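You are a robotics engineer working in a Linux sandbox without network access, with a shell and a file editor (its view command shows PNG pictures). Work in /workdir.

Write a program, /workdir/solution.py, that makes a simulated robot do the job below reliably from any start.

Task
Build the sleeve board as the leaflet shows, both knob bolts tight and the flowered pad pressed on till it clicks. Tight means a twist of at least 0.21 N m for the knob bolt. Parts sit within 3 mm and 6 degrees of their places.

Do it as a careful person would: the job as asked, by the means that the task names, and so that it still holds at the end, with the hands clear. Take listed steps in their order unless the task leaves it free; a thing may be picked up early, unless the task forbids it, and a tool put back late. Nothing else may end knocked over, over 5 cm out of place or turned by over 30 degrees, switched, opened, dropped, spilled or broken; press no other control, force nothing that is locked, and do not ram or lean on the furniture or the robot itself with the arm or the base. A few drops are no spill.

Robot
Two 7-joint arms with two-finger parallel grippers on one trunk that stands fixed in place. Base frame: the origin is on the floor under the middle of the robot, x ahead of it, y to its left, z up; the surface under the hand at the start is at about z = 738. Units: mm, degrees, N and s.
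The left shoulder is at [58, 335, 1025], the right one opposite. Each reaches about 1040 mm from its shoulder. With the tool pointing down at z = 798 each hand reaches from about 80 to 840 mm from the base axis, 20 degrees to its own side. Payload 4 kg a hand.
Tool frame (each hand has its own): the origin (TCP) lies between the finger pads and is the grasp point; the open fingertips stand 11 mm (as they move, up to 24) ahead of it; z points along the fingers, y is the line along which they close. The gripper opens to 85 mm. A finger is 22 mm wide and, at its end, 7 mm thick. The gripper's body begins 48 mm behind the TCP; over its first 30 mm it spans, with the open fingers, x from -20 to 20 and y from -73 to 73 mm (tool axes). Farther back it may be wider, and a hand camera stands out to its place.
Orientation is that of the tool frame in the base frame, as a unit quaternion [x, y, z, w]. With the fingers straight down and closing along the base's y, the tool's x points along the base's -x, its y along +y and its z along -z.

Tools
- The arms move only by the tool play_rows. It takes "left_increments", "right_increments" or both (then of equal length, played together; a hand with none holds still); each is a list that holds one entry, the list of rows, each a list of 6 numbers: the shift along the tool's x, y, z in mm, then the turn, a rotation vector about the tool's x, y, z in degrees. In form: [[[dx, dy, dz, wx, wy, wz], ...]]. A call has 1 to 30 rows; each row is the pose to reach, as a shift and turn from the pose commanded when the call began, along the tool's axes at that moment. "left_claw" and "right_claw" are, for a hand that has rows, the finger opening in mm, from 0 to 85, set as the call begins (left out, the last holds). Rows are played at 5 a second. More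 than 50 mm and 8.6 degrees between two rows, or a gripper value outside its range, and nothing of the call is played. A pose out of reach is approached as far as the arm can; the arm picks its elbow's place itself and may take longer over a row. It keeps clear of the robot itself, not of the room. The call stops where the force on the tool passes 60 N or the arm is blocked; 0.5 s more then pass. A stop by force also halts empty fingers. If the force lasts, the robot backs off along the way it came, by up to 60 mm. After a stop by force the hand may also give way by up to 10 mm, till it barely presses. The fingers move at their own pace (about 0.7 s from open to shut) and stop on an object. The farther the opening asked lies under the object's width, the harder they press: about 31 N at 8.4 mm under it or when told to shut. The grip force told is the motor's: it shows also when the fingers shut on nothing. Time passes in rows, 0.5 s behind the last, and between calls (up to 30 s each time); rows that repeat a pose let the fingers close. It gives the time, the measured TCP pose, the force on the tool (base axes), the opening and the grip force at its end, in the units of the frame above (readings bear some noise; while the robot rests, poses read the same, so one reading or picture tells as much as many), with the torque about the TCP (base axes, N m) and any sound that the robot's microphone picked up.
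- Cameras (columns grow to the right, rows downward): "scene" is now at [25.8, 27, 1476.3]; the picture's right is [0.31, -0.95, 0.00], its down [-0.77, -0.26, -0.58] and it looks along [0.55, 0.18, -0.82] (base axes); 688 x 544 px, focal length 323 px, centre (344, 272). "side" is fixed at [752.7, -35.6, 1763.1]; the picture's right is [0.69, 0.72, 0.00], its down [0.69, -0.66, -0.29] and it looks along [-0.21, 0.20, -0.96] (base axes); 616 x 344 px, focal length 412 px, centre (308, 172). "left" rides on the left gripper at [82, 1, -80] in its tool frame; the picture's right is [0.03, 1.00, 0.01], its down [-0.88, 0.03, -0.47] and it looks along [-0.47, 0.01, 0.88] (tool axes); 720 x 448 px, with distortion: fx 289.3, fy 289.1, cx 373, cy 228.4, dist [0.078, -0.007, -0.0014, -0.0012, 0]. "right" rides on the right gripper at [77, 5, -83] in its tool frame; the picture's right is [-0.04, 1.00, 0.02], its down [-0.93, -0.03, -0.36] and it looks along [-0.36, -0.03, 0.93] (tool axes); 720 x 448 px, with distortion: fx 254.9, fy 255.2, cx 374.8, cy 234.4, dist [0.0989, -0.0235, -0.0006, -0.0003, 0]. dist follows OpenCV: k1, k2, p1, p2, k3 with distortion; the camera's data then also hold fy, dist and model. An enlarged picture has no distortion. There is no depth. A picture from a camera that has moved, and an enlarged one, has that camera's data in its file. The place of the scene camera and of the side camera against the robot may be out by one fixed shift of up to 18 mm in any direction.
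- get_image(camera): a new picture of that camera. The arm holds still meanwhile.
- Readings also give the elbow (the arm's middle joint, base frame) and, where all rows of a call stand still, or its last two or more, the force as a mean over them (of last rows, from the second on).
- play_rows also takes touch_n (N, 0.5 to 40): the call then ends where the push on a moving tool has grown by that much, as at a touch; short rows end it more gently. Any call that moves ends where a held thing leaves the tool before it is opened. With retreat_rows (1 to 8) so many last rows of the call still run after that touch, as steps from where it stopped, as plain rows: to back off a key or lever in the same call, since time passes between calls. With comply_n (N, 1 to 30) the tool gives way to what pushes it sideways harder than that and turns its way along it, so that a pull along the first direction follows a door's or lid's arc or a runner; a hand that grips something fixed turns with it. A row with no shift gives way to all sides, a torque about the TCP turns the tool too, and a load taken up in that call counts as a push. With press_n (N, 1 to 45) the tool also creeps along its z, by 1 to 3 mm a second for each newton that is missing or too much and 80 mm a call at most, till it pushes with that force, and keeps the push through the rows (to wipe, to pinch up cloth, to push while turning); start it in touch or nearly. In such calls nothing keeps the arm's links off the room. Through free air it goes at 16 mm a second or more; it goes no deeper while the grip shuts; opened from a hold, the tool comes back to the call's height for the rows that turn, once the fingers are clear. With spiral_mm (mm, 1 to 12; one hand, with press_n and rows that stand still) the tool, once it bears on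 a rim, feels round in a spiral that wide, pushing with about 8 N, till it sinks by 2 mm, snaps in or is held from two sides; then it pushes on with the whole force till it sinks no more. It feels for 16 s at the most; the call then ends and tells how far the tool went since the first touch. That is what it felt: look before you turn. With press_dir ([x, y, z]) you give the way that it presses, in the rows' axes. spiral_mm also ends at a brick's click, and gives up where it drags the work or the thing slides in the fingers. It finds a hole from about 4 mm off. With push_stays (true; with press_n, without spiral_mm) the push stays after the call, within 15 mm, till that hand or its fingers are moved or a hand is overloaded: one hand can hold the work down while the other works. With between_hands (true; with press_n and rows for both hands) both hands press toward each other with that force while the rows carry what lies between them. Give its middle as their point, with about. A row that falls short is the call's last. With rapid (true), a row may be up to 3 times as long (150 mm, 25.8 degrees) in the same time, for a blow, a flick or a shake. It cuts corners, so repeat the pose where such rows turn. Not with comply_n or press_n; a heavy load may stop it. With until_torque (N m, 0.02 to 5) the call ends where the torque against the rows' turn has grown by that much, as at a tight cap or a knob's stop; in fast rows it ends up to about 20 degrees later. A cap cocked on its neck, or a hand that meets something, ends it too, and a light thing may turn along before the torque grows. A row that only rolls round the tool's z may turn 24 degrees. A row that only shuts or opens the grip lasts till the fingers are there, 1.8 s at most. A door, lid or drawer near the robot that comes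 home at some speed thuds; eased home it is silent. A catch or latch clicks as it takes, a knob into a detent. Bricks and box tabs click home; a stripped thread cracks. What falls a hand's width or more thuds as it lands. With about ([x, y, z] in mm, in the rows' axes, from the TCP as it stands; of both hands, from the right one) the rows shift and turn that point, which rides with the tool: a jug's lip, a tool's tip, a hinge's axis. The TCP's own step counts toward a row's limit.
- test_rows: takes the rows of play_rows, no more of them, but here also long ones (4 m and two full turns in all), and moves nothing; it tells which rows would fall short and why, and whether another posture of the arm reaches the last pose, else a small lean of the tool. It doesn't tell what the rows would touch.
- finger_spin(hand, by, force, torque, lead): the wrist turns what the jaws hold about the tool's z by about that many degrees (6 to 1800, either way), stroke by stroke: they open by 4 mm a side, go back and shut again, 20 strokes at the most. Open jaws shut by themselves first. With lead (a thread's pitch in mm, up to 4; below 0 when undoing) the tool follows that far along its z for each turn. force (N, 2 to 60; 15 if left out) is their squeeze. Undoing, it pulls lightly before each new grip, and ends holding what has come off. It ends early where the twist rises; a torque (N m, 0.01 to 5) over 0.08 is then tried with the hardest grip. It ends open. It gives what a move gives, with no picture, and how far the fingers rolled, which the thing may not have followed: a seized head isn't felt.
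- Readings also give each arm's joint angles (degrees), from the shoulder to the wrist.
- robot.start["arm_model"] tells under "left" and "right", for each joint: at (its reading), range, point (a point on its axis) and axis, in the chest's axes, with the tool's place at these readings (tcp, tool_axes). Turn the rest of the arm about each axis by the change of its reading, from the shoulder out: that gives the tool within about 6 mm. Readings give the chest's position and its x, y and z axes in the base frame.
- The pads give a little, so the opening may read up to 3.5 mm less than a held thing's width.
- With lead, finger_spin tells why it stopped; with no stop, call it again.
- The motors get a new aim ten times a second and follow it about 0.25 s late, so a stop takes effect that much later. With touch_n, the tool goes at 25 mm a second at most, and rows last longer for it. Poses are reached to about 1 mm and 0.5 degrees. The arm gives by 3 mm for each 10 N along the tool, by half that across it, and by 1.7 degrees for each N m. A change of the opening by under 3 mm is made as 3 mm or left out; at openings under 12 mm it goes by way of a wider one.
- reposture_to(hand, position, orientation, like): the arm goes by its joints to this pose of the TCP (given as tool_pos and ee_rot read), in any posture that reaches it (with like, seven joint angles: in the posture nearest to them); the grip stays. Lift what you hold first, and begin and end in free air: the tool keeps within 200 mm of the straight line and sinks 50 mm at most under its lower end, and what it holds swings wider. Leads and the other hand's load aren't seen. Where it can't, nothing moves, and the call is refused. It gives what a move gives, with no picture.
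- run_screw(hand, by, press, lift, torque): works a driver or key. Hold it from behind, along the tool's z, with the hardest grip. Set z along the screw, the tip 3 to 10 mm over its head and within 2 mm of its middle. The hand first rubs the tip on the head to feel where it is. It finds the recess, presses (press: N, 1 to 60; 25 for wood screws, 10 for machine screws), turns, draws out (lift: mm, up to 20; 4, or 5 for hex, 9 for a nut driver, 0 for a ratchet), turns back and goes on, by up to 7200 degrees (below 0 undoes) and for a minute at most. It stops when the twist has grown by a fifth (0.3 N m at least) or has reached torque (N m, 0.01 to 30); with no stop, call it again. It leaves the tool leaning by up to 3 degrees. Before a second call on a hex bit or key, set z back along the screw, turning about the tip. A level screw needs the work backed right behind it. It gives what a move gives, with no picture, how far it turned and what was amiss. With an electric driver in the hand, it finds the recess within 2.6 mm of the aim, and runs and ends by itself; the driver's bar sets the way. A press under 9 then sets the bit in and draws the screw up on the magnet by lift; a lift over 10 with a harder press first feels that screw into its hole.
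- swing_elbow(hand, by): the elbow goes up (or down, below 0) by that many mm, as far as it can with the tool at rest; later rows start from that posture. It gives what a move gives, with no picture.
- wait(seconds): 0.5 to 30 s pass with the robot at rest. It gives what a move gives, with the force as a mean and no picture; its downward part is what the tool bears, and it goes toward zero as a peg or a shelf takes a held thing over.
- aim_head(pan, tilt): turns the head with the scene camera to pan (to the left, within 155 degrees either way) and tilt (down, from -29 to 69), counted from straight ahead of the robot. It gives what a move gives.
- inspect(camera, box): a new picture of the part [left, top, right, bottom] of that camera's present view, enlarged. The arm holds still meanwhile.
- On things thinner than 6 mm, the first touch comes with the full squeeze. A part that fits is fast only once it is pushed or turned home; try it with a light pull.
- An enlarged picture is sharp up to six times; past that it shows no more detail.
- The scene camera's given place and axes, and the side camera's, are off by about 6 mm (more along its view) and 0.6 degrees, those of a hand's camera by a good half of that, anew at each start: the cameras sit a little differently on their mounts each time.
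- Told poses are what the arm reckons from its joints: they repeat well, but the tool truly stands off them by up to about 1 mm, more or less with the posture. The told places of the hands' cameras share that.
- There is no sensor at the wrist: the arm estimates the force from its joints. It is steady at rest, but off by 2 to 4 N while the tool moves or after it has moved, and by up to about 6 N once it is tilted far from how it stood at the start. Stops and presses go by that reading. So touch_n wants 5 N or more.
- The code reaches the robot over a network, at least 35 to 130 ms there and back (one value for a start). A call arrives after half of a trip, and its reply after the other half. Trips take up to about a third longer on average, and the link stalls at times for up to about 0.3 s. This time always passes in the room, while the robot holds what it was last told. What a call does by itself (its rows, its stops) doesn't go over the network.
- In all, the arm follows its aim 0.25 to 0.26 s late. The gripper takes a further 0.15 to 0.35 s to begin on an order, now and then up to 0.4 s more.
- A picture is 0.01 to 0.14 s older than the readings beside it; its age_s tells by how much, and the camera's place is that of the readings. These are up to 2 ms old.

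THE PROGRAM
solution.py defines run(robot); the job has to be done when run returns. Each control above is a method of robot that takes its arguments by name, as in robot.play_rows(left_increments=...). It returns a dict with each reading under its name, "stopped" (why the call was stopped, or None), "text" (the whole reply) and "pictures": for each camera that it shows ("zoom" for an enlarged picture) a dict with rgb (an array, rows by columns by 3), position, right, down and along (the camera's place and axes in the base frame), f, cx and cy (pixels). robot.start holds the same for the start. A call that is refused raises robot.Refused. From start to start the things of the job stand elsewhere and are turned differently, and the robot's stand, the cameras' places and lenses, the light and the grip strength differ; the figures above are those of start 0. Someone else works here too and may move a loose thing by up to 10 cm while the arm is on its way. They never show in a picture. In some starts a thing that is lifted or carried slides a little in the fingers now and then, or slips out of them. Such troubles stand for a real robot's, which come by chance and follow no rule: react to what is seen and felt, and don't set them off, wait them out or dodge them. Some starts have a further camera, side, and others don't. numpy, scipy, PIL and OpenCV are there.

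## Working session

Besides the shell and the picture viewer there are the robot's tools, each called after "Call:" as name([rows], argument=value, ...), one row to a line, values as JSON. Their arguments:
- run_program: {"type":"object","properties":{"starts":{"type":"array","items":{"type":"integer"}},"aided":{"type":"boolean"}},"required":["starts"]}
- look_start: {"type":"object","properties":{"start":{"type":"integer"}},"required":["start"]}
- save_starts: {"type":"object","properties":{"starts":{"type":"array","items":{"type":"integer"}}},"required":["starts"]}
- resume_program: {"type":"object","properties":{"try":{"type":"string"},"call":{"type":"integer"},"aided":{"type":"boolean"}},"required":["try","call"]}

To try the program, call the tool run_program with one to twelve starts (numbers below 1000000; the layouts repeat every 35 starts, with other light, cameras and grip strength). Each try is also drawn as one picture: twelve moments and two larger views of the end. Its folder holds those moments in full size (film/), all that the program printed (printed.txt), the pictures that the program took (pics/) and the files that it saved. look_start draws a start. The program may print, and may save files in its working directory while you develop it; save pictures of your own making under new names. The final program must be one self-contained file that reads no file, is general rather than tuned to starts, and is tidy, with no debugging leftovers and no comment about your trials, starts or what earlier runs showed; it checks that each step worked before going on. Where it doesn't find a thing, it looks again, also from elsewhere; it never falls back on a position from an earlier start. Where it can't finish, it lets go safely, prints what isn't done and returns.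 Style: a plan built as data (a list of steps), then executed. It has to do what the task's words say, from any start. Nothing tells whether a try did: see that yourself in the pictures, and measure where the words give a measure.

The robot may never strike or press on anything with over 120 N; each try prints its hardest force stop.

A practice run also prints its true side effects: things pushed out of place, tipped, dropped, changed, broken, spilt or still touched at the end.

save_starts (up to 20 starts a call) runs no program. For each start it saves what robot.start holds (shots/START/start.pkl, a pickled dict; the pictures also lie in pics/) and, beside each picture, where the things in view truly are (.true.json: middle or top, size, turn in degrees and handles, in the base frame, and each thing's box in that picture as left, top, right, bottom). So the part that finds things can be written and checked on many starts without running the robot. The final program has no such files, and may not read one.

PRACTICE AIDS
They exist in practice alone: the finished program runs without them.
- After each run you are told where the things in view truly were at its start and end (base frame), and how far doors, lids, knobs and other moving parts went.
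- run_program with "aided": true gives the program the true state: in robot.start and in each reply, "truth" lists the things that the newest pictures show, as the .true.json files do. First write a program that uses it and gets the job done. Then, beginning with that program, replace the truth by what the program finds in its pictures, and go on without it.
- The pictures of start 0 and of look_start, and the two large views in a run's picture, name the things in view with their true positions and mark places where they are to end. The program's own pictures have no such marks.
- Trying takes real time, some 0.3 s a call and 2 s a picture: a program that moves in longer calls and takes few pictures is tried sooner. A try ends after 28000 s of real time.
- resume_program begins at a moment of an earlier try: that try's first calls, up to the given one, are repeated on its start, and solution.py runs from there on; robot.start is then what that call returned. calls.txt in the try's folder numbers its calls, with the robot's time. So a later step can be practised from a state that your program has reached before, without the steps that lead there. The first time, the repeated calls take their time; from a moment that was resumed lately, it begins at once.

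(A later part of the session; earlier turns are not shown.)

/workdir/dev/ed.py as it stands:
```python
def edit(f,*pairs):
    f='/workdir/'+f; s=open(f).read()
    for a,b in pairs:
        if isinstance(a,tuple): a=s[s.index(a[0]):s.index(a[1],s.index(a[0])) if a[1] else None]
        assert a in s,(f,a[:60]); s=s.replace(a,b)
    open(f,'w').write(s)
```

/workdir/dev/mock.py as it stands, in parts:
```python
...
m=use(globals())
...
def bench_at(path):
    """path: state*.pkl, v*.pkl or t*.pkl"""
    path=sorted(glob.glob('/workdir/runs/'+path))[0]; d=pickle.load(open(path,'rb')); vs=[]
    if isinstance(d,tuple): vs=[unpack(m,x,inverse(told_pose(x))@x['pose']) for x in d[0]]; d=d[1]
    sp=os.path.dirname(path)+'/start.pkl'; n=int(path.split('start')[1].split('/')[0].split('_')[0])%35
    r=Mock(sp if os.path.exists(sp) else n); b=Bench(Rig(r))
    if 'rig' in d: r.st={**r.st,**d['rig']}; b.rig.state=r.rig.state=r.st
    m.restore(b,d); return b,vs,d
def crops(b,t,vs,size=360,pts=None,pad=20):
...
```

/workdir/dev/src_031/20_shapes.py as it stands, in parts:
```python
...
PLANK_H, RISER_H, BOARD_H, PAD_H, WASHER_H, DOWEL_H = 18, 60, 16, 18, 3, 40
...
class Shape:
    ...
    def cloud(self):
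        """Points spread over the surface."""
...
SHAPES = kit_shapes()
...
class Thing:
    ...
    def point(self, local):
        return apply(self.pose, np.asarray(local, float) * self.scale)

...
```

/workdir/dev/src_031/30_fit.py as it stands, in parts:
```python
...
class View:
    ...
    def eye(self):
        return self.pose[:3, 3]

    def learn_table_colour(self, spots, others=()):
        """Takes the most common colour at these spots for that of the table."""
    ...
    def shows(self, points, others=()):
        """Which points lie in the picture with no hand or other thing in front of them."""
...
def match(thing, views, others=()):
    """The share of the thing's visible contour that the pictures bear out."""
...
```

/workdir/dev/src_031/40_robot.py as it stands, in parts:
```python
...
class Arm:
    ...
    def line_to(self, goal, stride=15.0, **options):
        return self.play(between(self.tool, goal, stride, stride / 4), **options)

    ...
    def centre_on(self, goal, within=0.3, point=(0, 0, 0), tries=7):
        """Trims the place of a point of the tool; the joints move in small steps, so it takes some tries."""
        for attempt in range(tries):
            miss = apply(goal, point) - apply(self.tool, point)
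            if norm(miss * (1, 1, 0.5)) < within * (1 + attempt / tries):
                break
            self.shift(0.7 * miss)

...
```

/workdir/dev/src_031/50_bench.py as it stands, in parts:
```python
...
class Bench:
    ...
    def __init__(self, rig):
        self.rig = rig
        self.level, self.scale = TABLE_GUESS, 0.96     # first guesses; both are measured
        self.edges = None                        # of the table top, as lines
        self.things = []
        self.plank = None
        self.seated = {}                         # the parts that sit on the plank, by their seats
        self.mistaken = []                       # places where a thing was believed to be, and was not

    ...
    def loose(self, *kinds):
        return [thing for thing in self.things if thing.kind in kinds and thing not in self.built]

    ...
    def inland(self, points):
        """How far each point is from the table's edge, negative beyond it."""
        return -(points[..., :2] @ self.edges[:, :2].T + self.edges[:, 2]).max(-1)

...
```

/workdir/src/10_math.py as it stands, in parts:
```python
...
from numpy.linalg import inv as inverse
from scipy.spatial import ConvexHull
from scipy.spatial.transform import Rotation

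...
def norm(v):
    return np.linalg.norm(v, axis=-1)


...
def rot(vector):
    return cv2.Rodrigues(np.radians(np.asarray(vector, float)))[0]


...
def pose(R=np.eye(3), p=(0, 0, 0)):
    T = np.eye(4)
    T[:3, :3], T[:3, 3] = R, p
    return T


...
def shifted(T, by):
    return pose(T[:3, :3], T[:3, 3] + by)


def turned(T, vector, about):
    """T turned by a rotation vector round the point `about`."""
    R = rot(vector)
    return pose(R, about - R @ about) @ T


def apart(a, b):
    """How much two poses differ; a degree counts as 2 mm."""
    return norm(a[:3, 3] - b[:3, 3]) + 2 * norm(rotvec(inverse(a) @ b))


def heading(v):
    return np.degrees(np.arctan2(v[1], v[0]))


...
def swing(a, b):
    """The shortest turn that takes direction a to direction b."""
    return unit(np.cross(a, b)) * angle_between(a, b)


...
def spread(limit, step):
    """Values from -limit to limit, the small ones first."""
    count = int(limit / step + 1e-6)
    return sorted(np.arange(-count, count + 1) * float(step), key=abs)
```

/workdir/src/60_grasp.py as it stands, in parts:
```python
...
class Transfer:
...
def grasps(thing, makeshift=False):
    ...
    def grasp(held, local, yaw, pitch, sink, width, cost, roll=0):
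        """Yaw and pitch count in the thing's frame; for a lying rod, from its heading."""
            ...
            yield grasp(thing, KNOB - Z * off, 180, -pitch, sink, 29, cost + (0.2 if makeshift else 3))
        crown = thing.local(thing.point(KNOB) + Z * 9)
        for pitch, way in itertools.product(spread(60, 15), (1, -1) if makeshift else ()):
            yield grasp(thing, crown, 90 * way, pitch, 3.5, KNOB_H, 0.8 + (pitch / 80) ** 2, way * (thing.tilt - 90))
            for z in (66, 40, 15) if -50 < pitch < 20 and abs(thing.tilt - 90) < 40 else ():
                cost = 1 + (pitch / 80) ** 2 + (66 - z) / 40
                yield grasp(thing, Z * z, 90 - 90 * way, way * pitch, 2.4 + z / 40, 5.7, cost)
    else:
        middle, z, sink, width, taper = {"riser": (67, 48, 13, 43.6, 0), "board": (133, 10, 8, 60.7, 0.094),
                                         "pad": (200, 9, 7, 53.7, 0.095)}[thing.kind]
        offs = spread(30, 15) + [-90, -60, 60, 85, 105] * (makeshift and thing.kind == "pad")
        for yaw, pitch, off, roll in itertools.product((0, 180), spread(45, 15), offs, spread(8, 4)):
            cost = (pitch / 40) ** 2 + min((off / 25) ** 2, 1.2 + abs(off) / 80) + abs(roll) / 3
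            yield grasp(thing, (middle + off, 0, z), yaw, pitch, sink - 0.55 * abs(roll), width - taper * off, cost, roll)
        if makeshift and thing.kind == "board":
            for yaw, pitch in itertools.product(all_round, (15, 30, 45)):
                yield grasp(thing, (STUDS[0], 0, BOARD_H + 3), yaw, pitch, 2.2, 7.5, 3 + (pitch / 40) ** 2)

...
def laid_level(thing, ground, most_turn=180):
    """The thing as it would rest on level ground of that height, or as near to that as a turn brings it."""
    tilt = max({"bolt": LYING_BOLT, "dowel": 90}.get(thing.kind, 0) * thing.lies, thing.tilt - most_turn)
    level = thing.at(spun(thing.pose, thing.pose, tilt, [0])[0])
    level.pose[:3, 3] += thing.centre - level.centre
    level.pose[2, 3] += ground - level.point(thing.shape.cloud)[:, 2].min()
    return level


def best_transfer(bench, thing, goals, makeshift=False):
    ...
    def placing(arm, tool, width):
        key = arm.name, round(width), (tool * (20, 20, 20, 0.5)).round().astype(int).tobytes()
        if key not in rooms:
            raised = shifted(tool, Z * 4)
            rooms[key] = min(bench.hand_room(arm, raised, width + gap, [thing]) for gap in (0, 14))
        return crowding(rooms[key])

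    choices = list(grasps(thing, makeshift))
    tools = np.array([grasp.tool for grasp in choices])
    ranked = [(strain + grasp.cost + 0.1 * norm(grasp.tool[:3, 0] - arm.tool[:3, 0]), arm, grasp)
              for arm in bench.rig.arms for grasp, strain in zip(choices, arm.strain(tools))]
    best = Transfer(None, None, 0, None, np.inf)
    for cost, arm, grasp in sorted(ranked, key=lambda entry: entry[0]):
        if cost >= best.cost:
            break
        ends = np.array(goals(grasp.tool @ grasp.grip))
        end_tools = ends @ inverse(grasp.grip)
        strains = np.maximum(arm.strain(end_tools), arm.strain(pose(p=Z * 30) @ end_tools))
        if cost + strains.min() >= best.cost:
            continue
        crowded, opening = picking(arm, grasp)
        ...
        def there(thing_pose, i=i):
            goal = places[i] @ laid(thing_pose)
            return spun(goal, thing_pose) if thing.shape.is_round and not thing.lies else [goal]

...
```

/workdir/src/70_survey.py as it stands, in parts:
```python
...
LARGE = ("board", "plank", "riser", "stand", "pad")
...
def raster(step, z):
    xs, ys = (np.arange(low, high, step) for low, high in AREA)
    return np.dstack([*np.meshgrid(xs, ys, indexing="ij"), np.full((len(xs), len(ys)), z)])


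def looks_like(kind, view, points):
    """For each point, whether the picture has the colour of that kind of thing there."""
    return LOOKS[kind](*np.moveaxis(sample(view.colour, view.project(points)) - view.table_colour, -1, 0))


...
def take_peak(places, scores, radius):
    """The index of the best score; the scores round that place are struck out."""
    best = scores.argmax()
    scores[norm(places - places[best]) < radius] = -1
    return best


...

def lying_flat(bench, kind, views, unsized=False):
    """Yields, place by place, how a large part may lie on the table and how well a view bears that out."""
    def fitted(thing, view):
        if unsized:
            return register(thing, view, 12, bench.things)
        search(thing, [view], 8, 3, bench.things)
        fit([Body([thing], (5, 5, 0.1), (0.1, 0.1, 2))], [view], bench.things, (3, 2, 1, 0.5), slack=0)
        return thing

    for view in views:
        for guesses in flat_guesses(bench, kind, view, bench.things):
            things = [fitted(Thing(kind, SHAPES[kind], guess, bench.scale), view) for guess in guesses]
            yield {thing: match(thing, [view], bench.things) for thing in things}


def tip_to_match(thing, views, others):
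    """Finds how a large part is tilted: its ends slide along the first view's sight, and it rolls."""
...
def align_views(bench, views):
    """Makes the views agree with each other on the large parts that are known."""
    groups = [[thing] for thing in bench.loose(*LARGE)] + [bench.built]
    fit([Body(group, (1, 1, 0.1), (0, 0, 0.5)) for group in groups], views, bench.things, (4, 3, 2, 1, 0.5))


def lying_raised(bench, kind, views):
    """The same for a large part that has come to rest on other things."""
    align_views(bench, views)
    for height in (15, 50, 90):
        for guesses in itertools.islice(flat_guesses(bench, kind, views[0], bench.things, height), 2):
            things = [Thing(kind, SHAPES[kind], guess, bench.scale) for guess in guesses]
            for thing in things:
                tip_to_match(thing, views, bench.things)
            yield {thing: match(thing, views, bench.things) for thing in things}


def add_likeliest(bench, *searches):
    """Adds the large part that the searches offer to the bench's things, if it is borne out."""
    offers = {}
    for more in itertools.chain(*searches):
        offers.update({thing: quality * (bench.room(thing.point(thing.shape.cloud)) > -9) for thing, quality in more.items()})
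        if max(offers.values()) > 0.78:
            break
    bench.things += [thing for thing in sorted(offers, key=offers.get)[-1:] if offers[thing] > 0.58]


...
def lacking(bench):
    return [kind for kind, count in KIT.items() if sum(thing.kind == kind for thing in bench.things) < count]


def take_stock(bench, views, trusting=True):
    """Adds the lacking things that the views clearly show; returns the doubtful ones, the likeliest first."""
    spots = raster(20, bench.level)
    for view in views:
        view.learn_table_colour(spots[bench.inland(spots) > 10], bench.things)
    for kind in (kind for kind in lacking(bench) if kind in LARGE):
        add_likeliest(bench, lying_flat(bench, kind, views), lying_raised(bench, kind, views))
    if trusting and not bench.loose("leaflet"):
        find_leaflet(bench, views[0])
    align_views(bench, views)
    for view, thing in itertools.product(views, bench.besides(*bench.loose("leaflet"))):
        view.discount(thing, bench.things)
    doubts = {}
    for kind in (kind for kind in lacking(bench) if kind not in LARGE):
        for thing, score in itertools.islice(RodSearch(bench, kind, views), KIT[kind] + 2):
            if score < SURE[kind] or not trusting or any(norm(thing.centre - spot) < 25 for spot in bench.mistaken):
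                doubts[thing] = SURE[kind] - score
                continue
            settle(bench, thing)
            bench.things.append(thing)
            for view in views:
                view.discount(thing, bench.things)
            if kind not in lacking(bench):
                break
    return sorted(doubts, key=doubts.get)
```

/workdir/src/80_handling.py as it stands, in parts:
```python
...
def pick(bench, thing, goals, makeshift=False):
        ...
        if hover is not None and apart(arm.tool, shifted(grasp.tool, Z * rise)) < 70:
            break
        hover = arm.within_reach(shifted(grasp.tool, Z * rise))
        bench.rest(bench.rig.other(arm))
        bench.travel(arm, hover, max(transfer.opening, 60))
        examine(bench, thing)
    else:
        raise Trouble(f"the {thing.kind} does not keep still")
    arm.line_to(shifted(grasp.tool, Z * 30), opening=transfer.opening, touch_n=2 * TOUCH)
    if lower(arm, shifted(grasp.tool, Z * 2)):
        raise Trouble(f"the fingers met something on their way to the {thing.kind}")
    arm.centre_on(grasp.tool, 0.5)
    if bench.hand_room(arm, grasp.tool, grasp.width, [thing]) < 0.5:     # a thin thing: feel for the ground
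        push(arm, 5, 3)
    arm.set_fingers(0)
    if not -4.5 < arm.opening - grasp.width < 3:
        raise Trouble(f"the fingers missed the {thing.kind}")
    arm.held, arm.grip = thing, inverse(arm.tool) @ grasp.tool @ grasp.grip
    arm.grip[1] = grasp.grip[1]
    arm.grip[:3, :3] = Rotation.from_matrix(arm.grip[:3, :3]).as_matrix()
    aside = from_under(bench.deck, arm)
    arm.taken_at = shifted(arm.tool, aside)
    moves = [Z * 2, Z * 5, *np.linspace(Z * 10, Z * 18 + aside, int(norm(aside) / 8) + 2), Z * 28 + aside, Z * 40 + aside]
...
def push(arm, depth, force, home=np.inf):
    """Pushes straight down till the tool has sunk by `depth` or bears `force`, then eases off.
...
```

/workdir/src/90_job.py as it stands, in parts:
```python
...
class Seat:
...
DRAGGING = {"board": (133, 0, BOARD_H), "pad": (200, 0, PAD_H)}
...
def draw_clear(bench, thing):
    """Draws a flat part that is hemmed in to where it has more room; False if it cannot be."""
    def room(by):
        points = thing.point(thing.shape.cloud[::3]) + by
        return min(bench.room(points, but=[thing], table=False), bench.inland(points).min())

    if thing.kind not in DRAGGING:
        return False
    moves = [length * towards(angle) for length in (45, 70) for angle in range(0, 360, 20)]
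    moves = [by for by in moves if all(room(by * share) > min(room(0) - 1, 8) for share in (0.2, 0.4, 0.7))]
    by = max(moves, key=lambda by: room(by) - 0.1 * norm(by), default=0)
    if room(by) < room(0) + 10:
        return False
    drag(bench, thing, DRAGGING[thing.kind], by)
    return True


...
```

View /tmp/o.png

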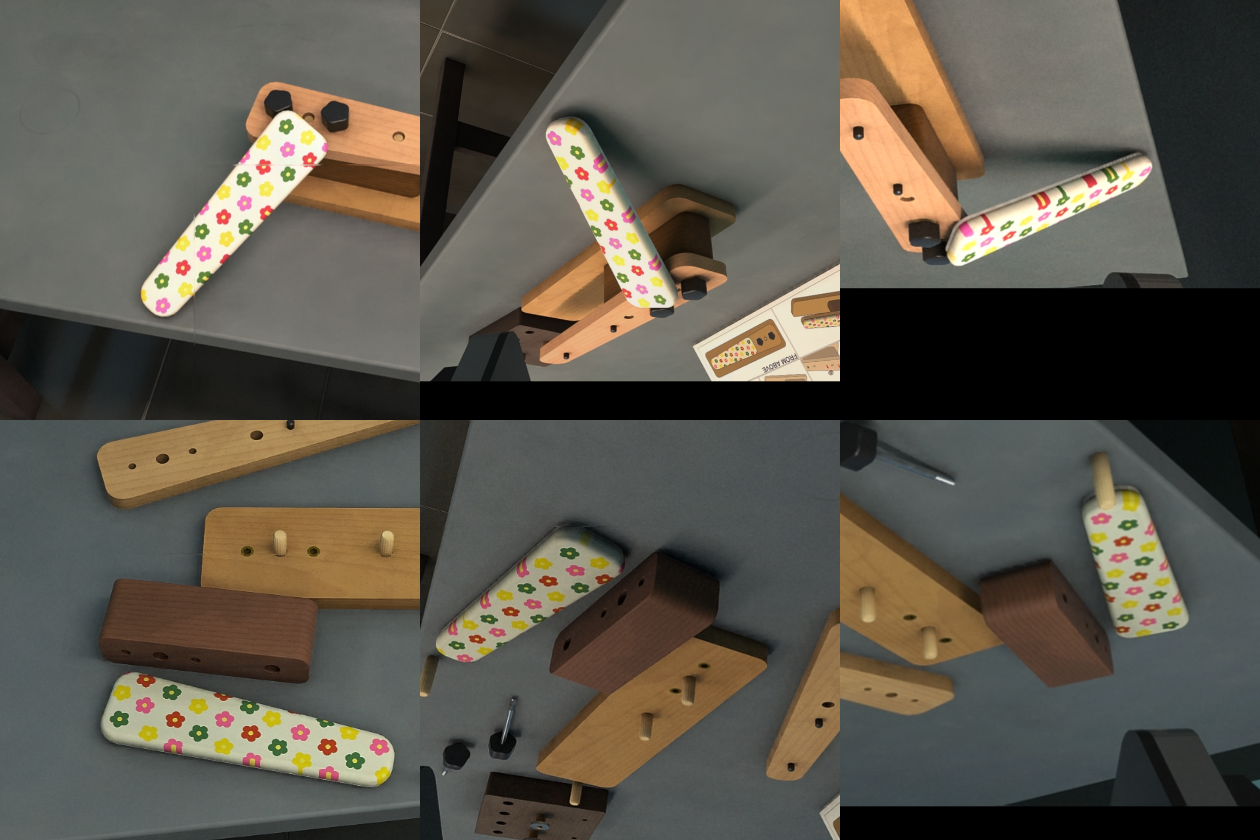

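```bash
cd /workdir && cat > /tmp/e.py <<'E'
from ed import edit
edit('src/10_math.py',('from scipy.spatial import ConvexHull\n','from scipy import ndimage\nfrom scipy.spatial import ConvexHull\n'))
edit('src/70_survey.py',
('def lying_flat(bench','''def credence(bench, thing, views):
    """How well the views bear out a large part: less where it would be hidden, not at all inside another."""
    points = thing.point(thing.shape.cloud)
    shown = max(view.shows(points[::5], bench.things).mean() for view in views)
    return match(thing, views, bench.things) * min(1, shown / 0.7) * (bench.room(points) > -6)


def lying_flat(bench'''),
('yield {thing: match(thing, [view], bench.things) for thing in things}','yield {thing: credence(bench, thing, [view]) for thing in things}'),
(('def lying_raised(bench','def add_likeliest'),'''def colour_hull(bench, kind, views, step):
    """Points in the room over the table, and how surely the views' colours put a part of that kind there."""
    grid = np.stack([raster(step, bench.level + z) for z in np.arange(step / 2, 180, step)], axis=2)
    near = sum(looks_like(kind, view, grid) for view in views) >= 2
    points = grid[near]
    sightings, unexplained, denied = np.zeros((3, len(points)))
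    for view in views:
        shown, coloured = view.shows(points, bench.things), looks_like(kind, view, points)
        behind = view.eye + (points - view.eye) * (view.eye[2] - bench.level) / (view.eye[2] - points[:, 2:])
        sightings += shown & coloured
        unexplained += coloured & view.shows(behind, bench.things) & (bench.inland(behind) > 0)
        denied += shown & ~coloured
    weights = np.zeros(near.shape)
    weights[near] = (sightings >= 2) * (0.4 + 0.3 * np.minimum(unexplained, 2)) * 0.2 ** denied
    return grid, weights


def lying_anyhow(bench, kind, views, step=6):
    """The same for a large part that has toppled, or has come to rest on other things."""
    def best_filled(centres, turns):
        points = centres[:, None] + body @ turns.as_matrix().transpose(0, 2, 1)
        filled = ndimage.map_coordinates(weights, ((points - grid[0, 0, 0]) / step).T, order=1).mean(0)
        return filled.max(), centres[filled.argmax()], turns[int(filled.argmax())]

    align_views(bench, views)
    shape, chance = SHAPES[kind], np.random.default_rng(0)
    body = (shape.cloud[::len(shape.cloud) // 90] - shape.centre) * bench.scale * (0.97, 0.9, 0.7)
    grid, weights = colour_hull(bench, kind, views, step)
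    spots, masses = grid.reshape(-1, 3), ndimage.gaussian_filter(weights ** 2, 25 / step).ravel()
    for _ in range(3):
        count = 20000
        angles = chance.uniform((0, -90, 0), (180, 90, 180), (count, 3)) * np.c_[np.ones(count), chance.random(count), np.ones(count)]
        centres = spots[take_peak(spots, masses, 90)] + chance.normal(0, (18, 18, 8), (count, 3))
        filled, centre, turn = best_filled(centres, Rotation.from_euler("ZYX", angles, degrees=True))
        for reach in (12, 9, 6, 4, 3, 2):
            moves = chance.normal(0, reach, (2, 1000, 3)) * np.linspace(0, 1, 1000)[:, None]
            filled, centre, turn = best_filled(centre + moves[0], turn * Rotation.from_rotvec(moves[1] / (20, 90, 90)))
        flips = [turn.as_matrix() @ rot(axis * 180) for axis in (0 * X, X, Y, Z)]
        things = [Thing(kind, shape, pose(R, centre - R @ shape.centre * bench.scale), bench.scale)
                  for R in flips if R[2, 2] > -0.3 and filled > 0.25]
        for thing in things:
            tip_to_match(thing, views, bench.things)
        yield {thing: credence(bench, thing, views) for thing in things}


'''),
(('        offers.update({thing: quality','            break\n    bench.things += [thing for'),'''        offers.update(more)
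        if max(offers.values(), default=0) > 0.78:
'''),
('lying_raised(bench, kind, views))','lying_anyhow(bench, kind, views))'))
edit('src/60_grasp.py',
('''    else:
        middle, z, sink, width, taper''','''    elif thing.kind == "riser" and abs(thing.pose[2, 1]) > 0.7:     # on its side
        up = np.sign(thing.pose[2, 1])
        for way, pitch, off in itertools.product((1, -1), (-55, -45, -35, 35, 45, 55), spread(30, 30)):
            local = 67 + off, 8 * up, RISER_H / 2
            yield grasp(thing, local, 90 - 90 * way, pitch, 13, RISER_H - 0.8, abs(off) / 60, -90 * up * way)
    else:
        middle, z, sink, width, taper'''),
('''    level.pose[:3, 3] += thing.centre - level.centre
''','''    if thing.kind == "riser" and thing.tilt > 45:     # once toppled, it gets upright by way of standing on end
        length = thing.pose[:3, 0]
        level.pose = turned(thing.pose, swing(length, Z if length[2] > -0.3 else -Z), thing.centre)
    level.pose[:3, 3] += thing.centre - level.centre
'''),
('''    tools = np.array([grasp.tool for grasp in choices])
''','''    tools = np.array([grasp.tool for grasp in choices])
    for tried in bench.grasps_tried:
        for i in np.flatnonzero(norm((tools - tried)[:, :3, 3]) < 25):
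            choices[i].cost += max(0, 1 - apart(tools[i], tried) / 60)
'''))
edit('src/50_bench.py',('''        self.mistaken = [] ''','''        self.grasps_tried = []                   # tool poses; a second try should differ from them
        self.mistaken = [] '''))
edit('src/80_handling.py',
('''    arm.line_to(shifted(grasp.tool, Z * 30), opening''','''    bench.grasps_tried.append(grasp.tool)
    arm.line_to(shifted(grasp.tool, Z * 30), opening'''),
('''        push(arm, 5, 3)
''','''        if push(arm, 5, 3) > 4.2:     # the board's free end gives way
            arm.centre_on(shifted(grasp.tool, -Z * 0.7), 0.4)
'''))
edit('src/90_job.py',('    if thing.kind not in DRAGGING:\n','    if thing.kind not in DRAGGING or thing.centre[2] > bench.level + 15:\n'))
E
dev/py /tmp/e.py
cat > dev/raised.py <<'E'
from mock import *
import time
ims=[]
for a in sys.argv[1:]:
    p,kind=a.split('=')
    b,vs,d=bench_at(p); print(p)
    f=credence; tp=tip_to_match
    def g(b,t,v):
        r=f(b,t,v)
        if t.kind==kind and (len(v)>1 or r>.55): print('  ',len(v),t.centre.round(),round(heading(t.pose[:3,0])),round(t.tilt),'%.2f'%r,[round(match(t,[x],b.things),2) for x in vs],getattr(t,'was',''))
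        return r
    def h(t,*a): t.was=(t.centre.round().tolist(),round(heading(t.pose[:3,0])),round(t.tilt)); tp(t,*a)
    m.credence=g; m.tip_to_match=h
    spots = raster(20, b.level)
    for view in vs: view.learn_table_colour(spots[b.inland(spots) > 10], b.things)
    t0=time.time()
    for k in LARGE:
        if k in lacking(b): add_likeliest(b,lying_flat(b,k,vs),lying_anyhow(b,k,vs))
    print('  ',round(time.time()-t0), lacking(b))
    if b.loose(kind): ims.append(crops(b,b.loose(kind)[0],vs,300))
cv2.imwrite('/tmp/o.png',np.vstack(ims))
E
dev/py dev/raised.py '036_start190/stock0041*=pad' '037_start194/stock0192*=riser' '037_start194/stock0095*=riser' '029_start136/stock*=board' '030_start186/stock0483*=board'
```

```text
036_start190/stock0041*
   1 [480. 316. 757.] 45 0 0.64 [0.04, 0.09, 0.64] 
   1 [429. 280. 757.] -142 0 0.70 [0.14, 0.17, 0.7] 
   1 [440. 297. 757.] 39 0 0.64 [0.01, 0.07, 0.64] 
   1 [437. 288. 757.] -141 0 0.61 [0.1, 0.13, 0.61] 
   3 [421. 167. 807.] 138 29 0.90 [0.99, 0.9, 0.83] ([418.0, 164.0, 813.0], 136, 27)
   3 [420. 165. 807.] -47 31 0.60 [0.53, 0.6, 0.67] ([418.0, 164.0, 813.0], -44, 27)
   6 []
037_start194/stock0192*
   3 [455. 105. 756.] 86 13 0.00 [0.48, 0.34, 0.39] ([450.0, 103.0, 756.0], 87, 3)
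   3 [453. 107. 759.] -94 10 0.00 [0.34, 0.31, 0.45] ([450.0, 103.0, 756.0], -93, 3)
   3 [ 588. -372.  736.] 51 113 0.00 [0.16, 0.17, 0.27] ([571.0, -369.0, 755.0], 54, 91)
   3 [ 573. -351.  765.] 65 83 0.00 [0.16, 0.41, 0.12] ([571.0, -369.0, 755.0], 54, 89)
   3 [ 572. -351.  765.] -114 84 0.00 [0.14, 0.46, 0.14] ([571.0, -369.0, 755.0], -126, 89)
   3 [ 588. -372.  736.] -129 113 0.00 [0.16, 0.18, 0.31] ([571.0, -369.0, 755.0], -126, 91)
   3 [ 579. -380.  757.] 143 82 0.00 [0.14, 0.32, 0.2] ([571.0, -374.0, 759.0], 143, 87)
   3 [ 580. -381.  755.] 144 95 0.00 [0.14, 0.61, 0.15] ([571.0, -374.0, 759.0], 143, 93)
   3 [ 580. -381.  755.] -36 96 0.00 [0.09, 0.61, 0.12] ([571.0, -374.0, 759.0], -37, 93)
   3 [ 580. -380.  756.] -37 85 0.00 [0.12, 0.46, 0.19] ([571.0, -374.0, 759.0], -37, 87)
   12 ['riser', 'washer', 'dowel', 'bolt']
037_start194/stock0095*
   1 [527. 142. 760.] -168 0 0.57 [0.08, 0.21, 0.57] 
   3 [ 569. -367.  761.] 75 86 0.00 [0.23, 0.37, 0.1] ([566.0, -373.0, 757.0], 59, 72)
   3 [ 565. -368.  760.] -108 86 0.00 [0.16, 0.35, 0.12] ([566.0, -373.0, 757.0], -121, 72)
   3 [ 552. -377.  759.] 61 97 0.00 [0.11, 0.47, 0.14] ([568.0, -361.0, 757.0], 50, 91)
   3 [ 569. -346.  767.] 61 82 0.25 [0.3, 0.36, 0.1] ([568.0, -361.0, 757.0], 50, 89)
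   3 [ 557. -368.  762.] -120 82 0.00 [0.12, 0.38, 0.08] ([568.0, -361.0, 757.0], -130, 89)
   3 [ 552. -377.  759.] -119 97 0.00 [0.13, 0.5, 0.11] ([568.0, -361.0, 757.0], -130, 91)
   3 [506.  99. 777.] 13 0 0.63 [0.62, 0.62, 0.66] ([508.0, 98.0, 780.0], 13, 1)
   3 [506.  99. 777.] -167 0 0.97 [0.99, 0.97, 0.96] ([508.0, 98.0, 780.0], -167, 1)
   12 ['washer', 'dowel', 'bolt']
029_start136/stock*
   3 [524. 149. 773.] 67 40 0.21 [0.22, 0.19, 0.22] ([534.0, 167.0, 771.0], 68, 46)
   3 [515. 141. 785.] -112 35 0.19 [0.24, 0.1, 0.23] ([534.0, 167.0, 771.0], -112, 46)
   3 [472.  57. 771.] 63 12 0.41 [0.38, 0.39, 0.47] ([456.0, 23.0, 768.0], 62, 18)
   3 [467.  40. 774.] -113 33 0.00 [0.22, 0.24, 0.25] ([456.0, 23.0, 768.0], -118, 18)
   3 [489.  88. 782.] 63 34 0.45 [0.43, 0.65, 0.29] ([493.0, 92.0, 776.0], 63, 18)
   3 [492.  94. 782.] -112 34 0.48 [0.45, 0.71, 0.29] ([493.0, 92.0, 776.0], -117, 18)
   8 ['board', 'washer', 'bolt']
030_start186/stock0483*
   3 [600.  58. 830.] 76 36 0.29 [0.33, 0.47, 0.14] ([602.0, 35.0, 819.0], 77, 46)
   3 [616.  54. 809.] -105 67 0.66 [0.68, 0.7, 0.59] ([602.0, 35.0, 819.0], -103, 46)
   3 [631.  99. 815.] 78 61 0.59 [0.53, 0.68, 0.57] ([624.0, 121.0, 828.0], 79, 50)
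   3 [633. 116. 816.] -105 63 0.54 [0.48, 0.63, 0.53] ([624.0, 121.0, 828.0], -101, 50)
   3 [627.  83. 813.] 78 61 0.58 [0.54, 0.7, 0.54] ([636.0, 77.0, 794.0], 66, 52)
   3 [617.  53. 809.] -105 65 0.61 [0.65, 0.67, 0.53] ([636.0, 77.0, 794.0], -114, 52)
   16 ['washer', 'bolt']
```

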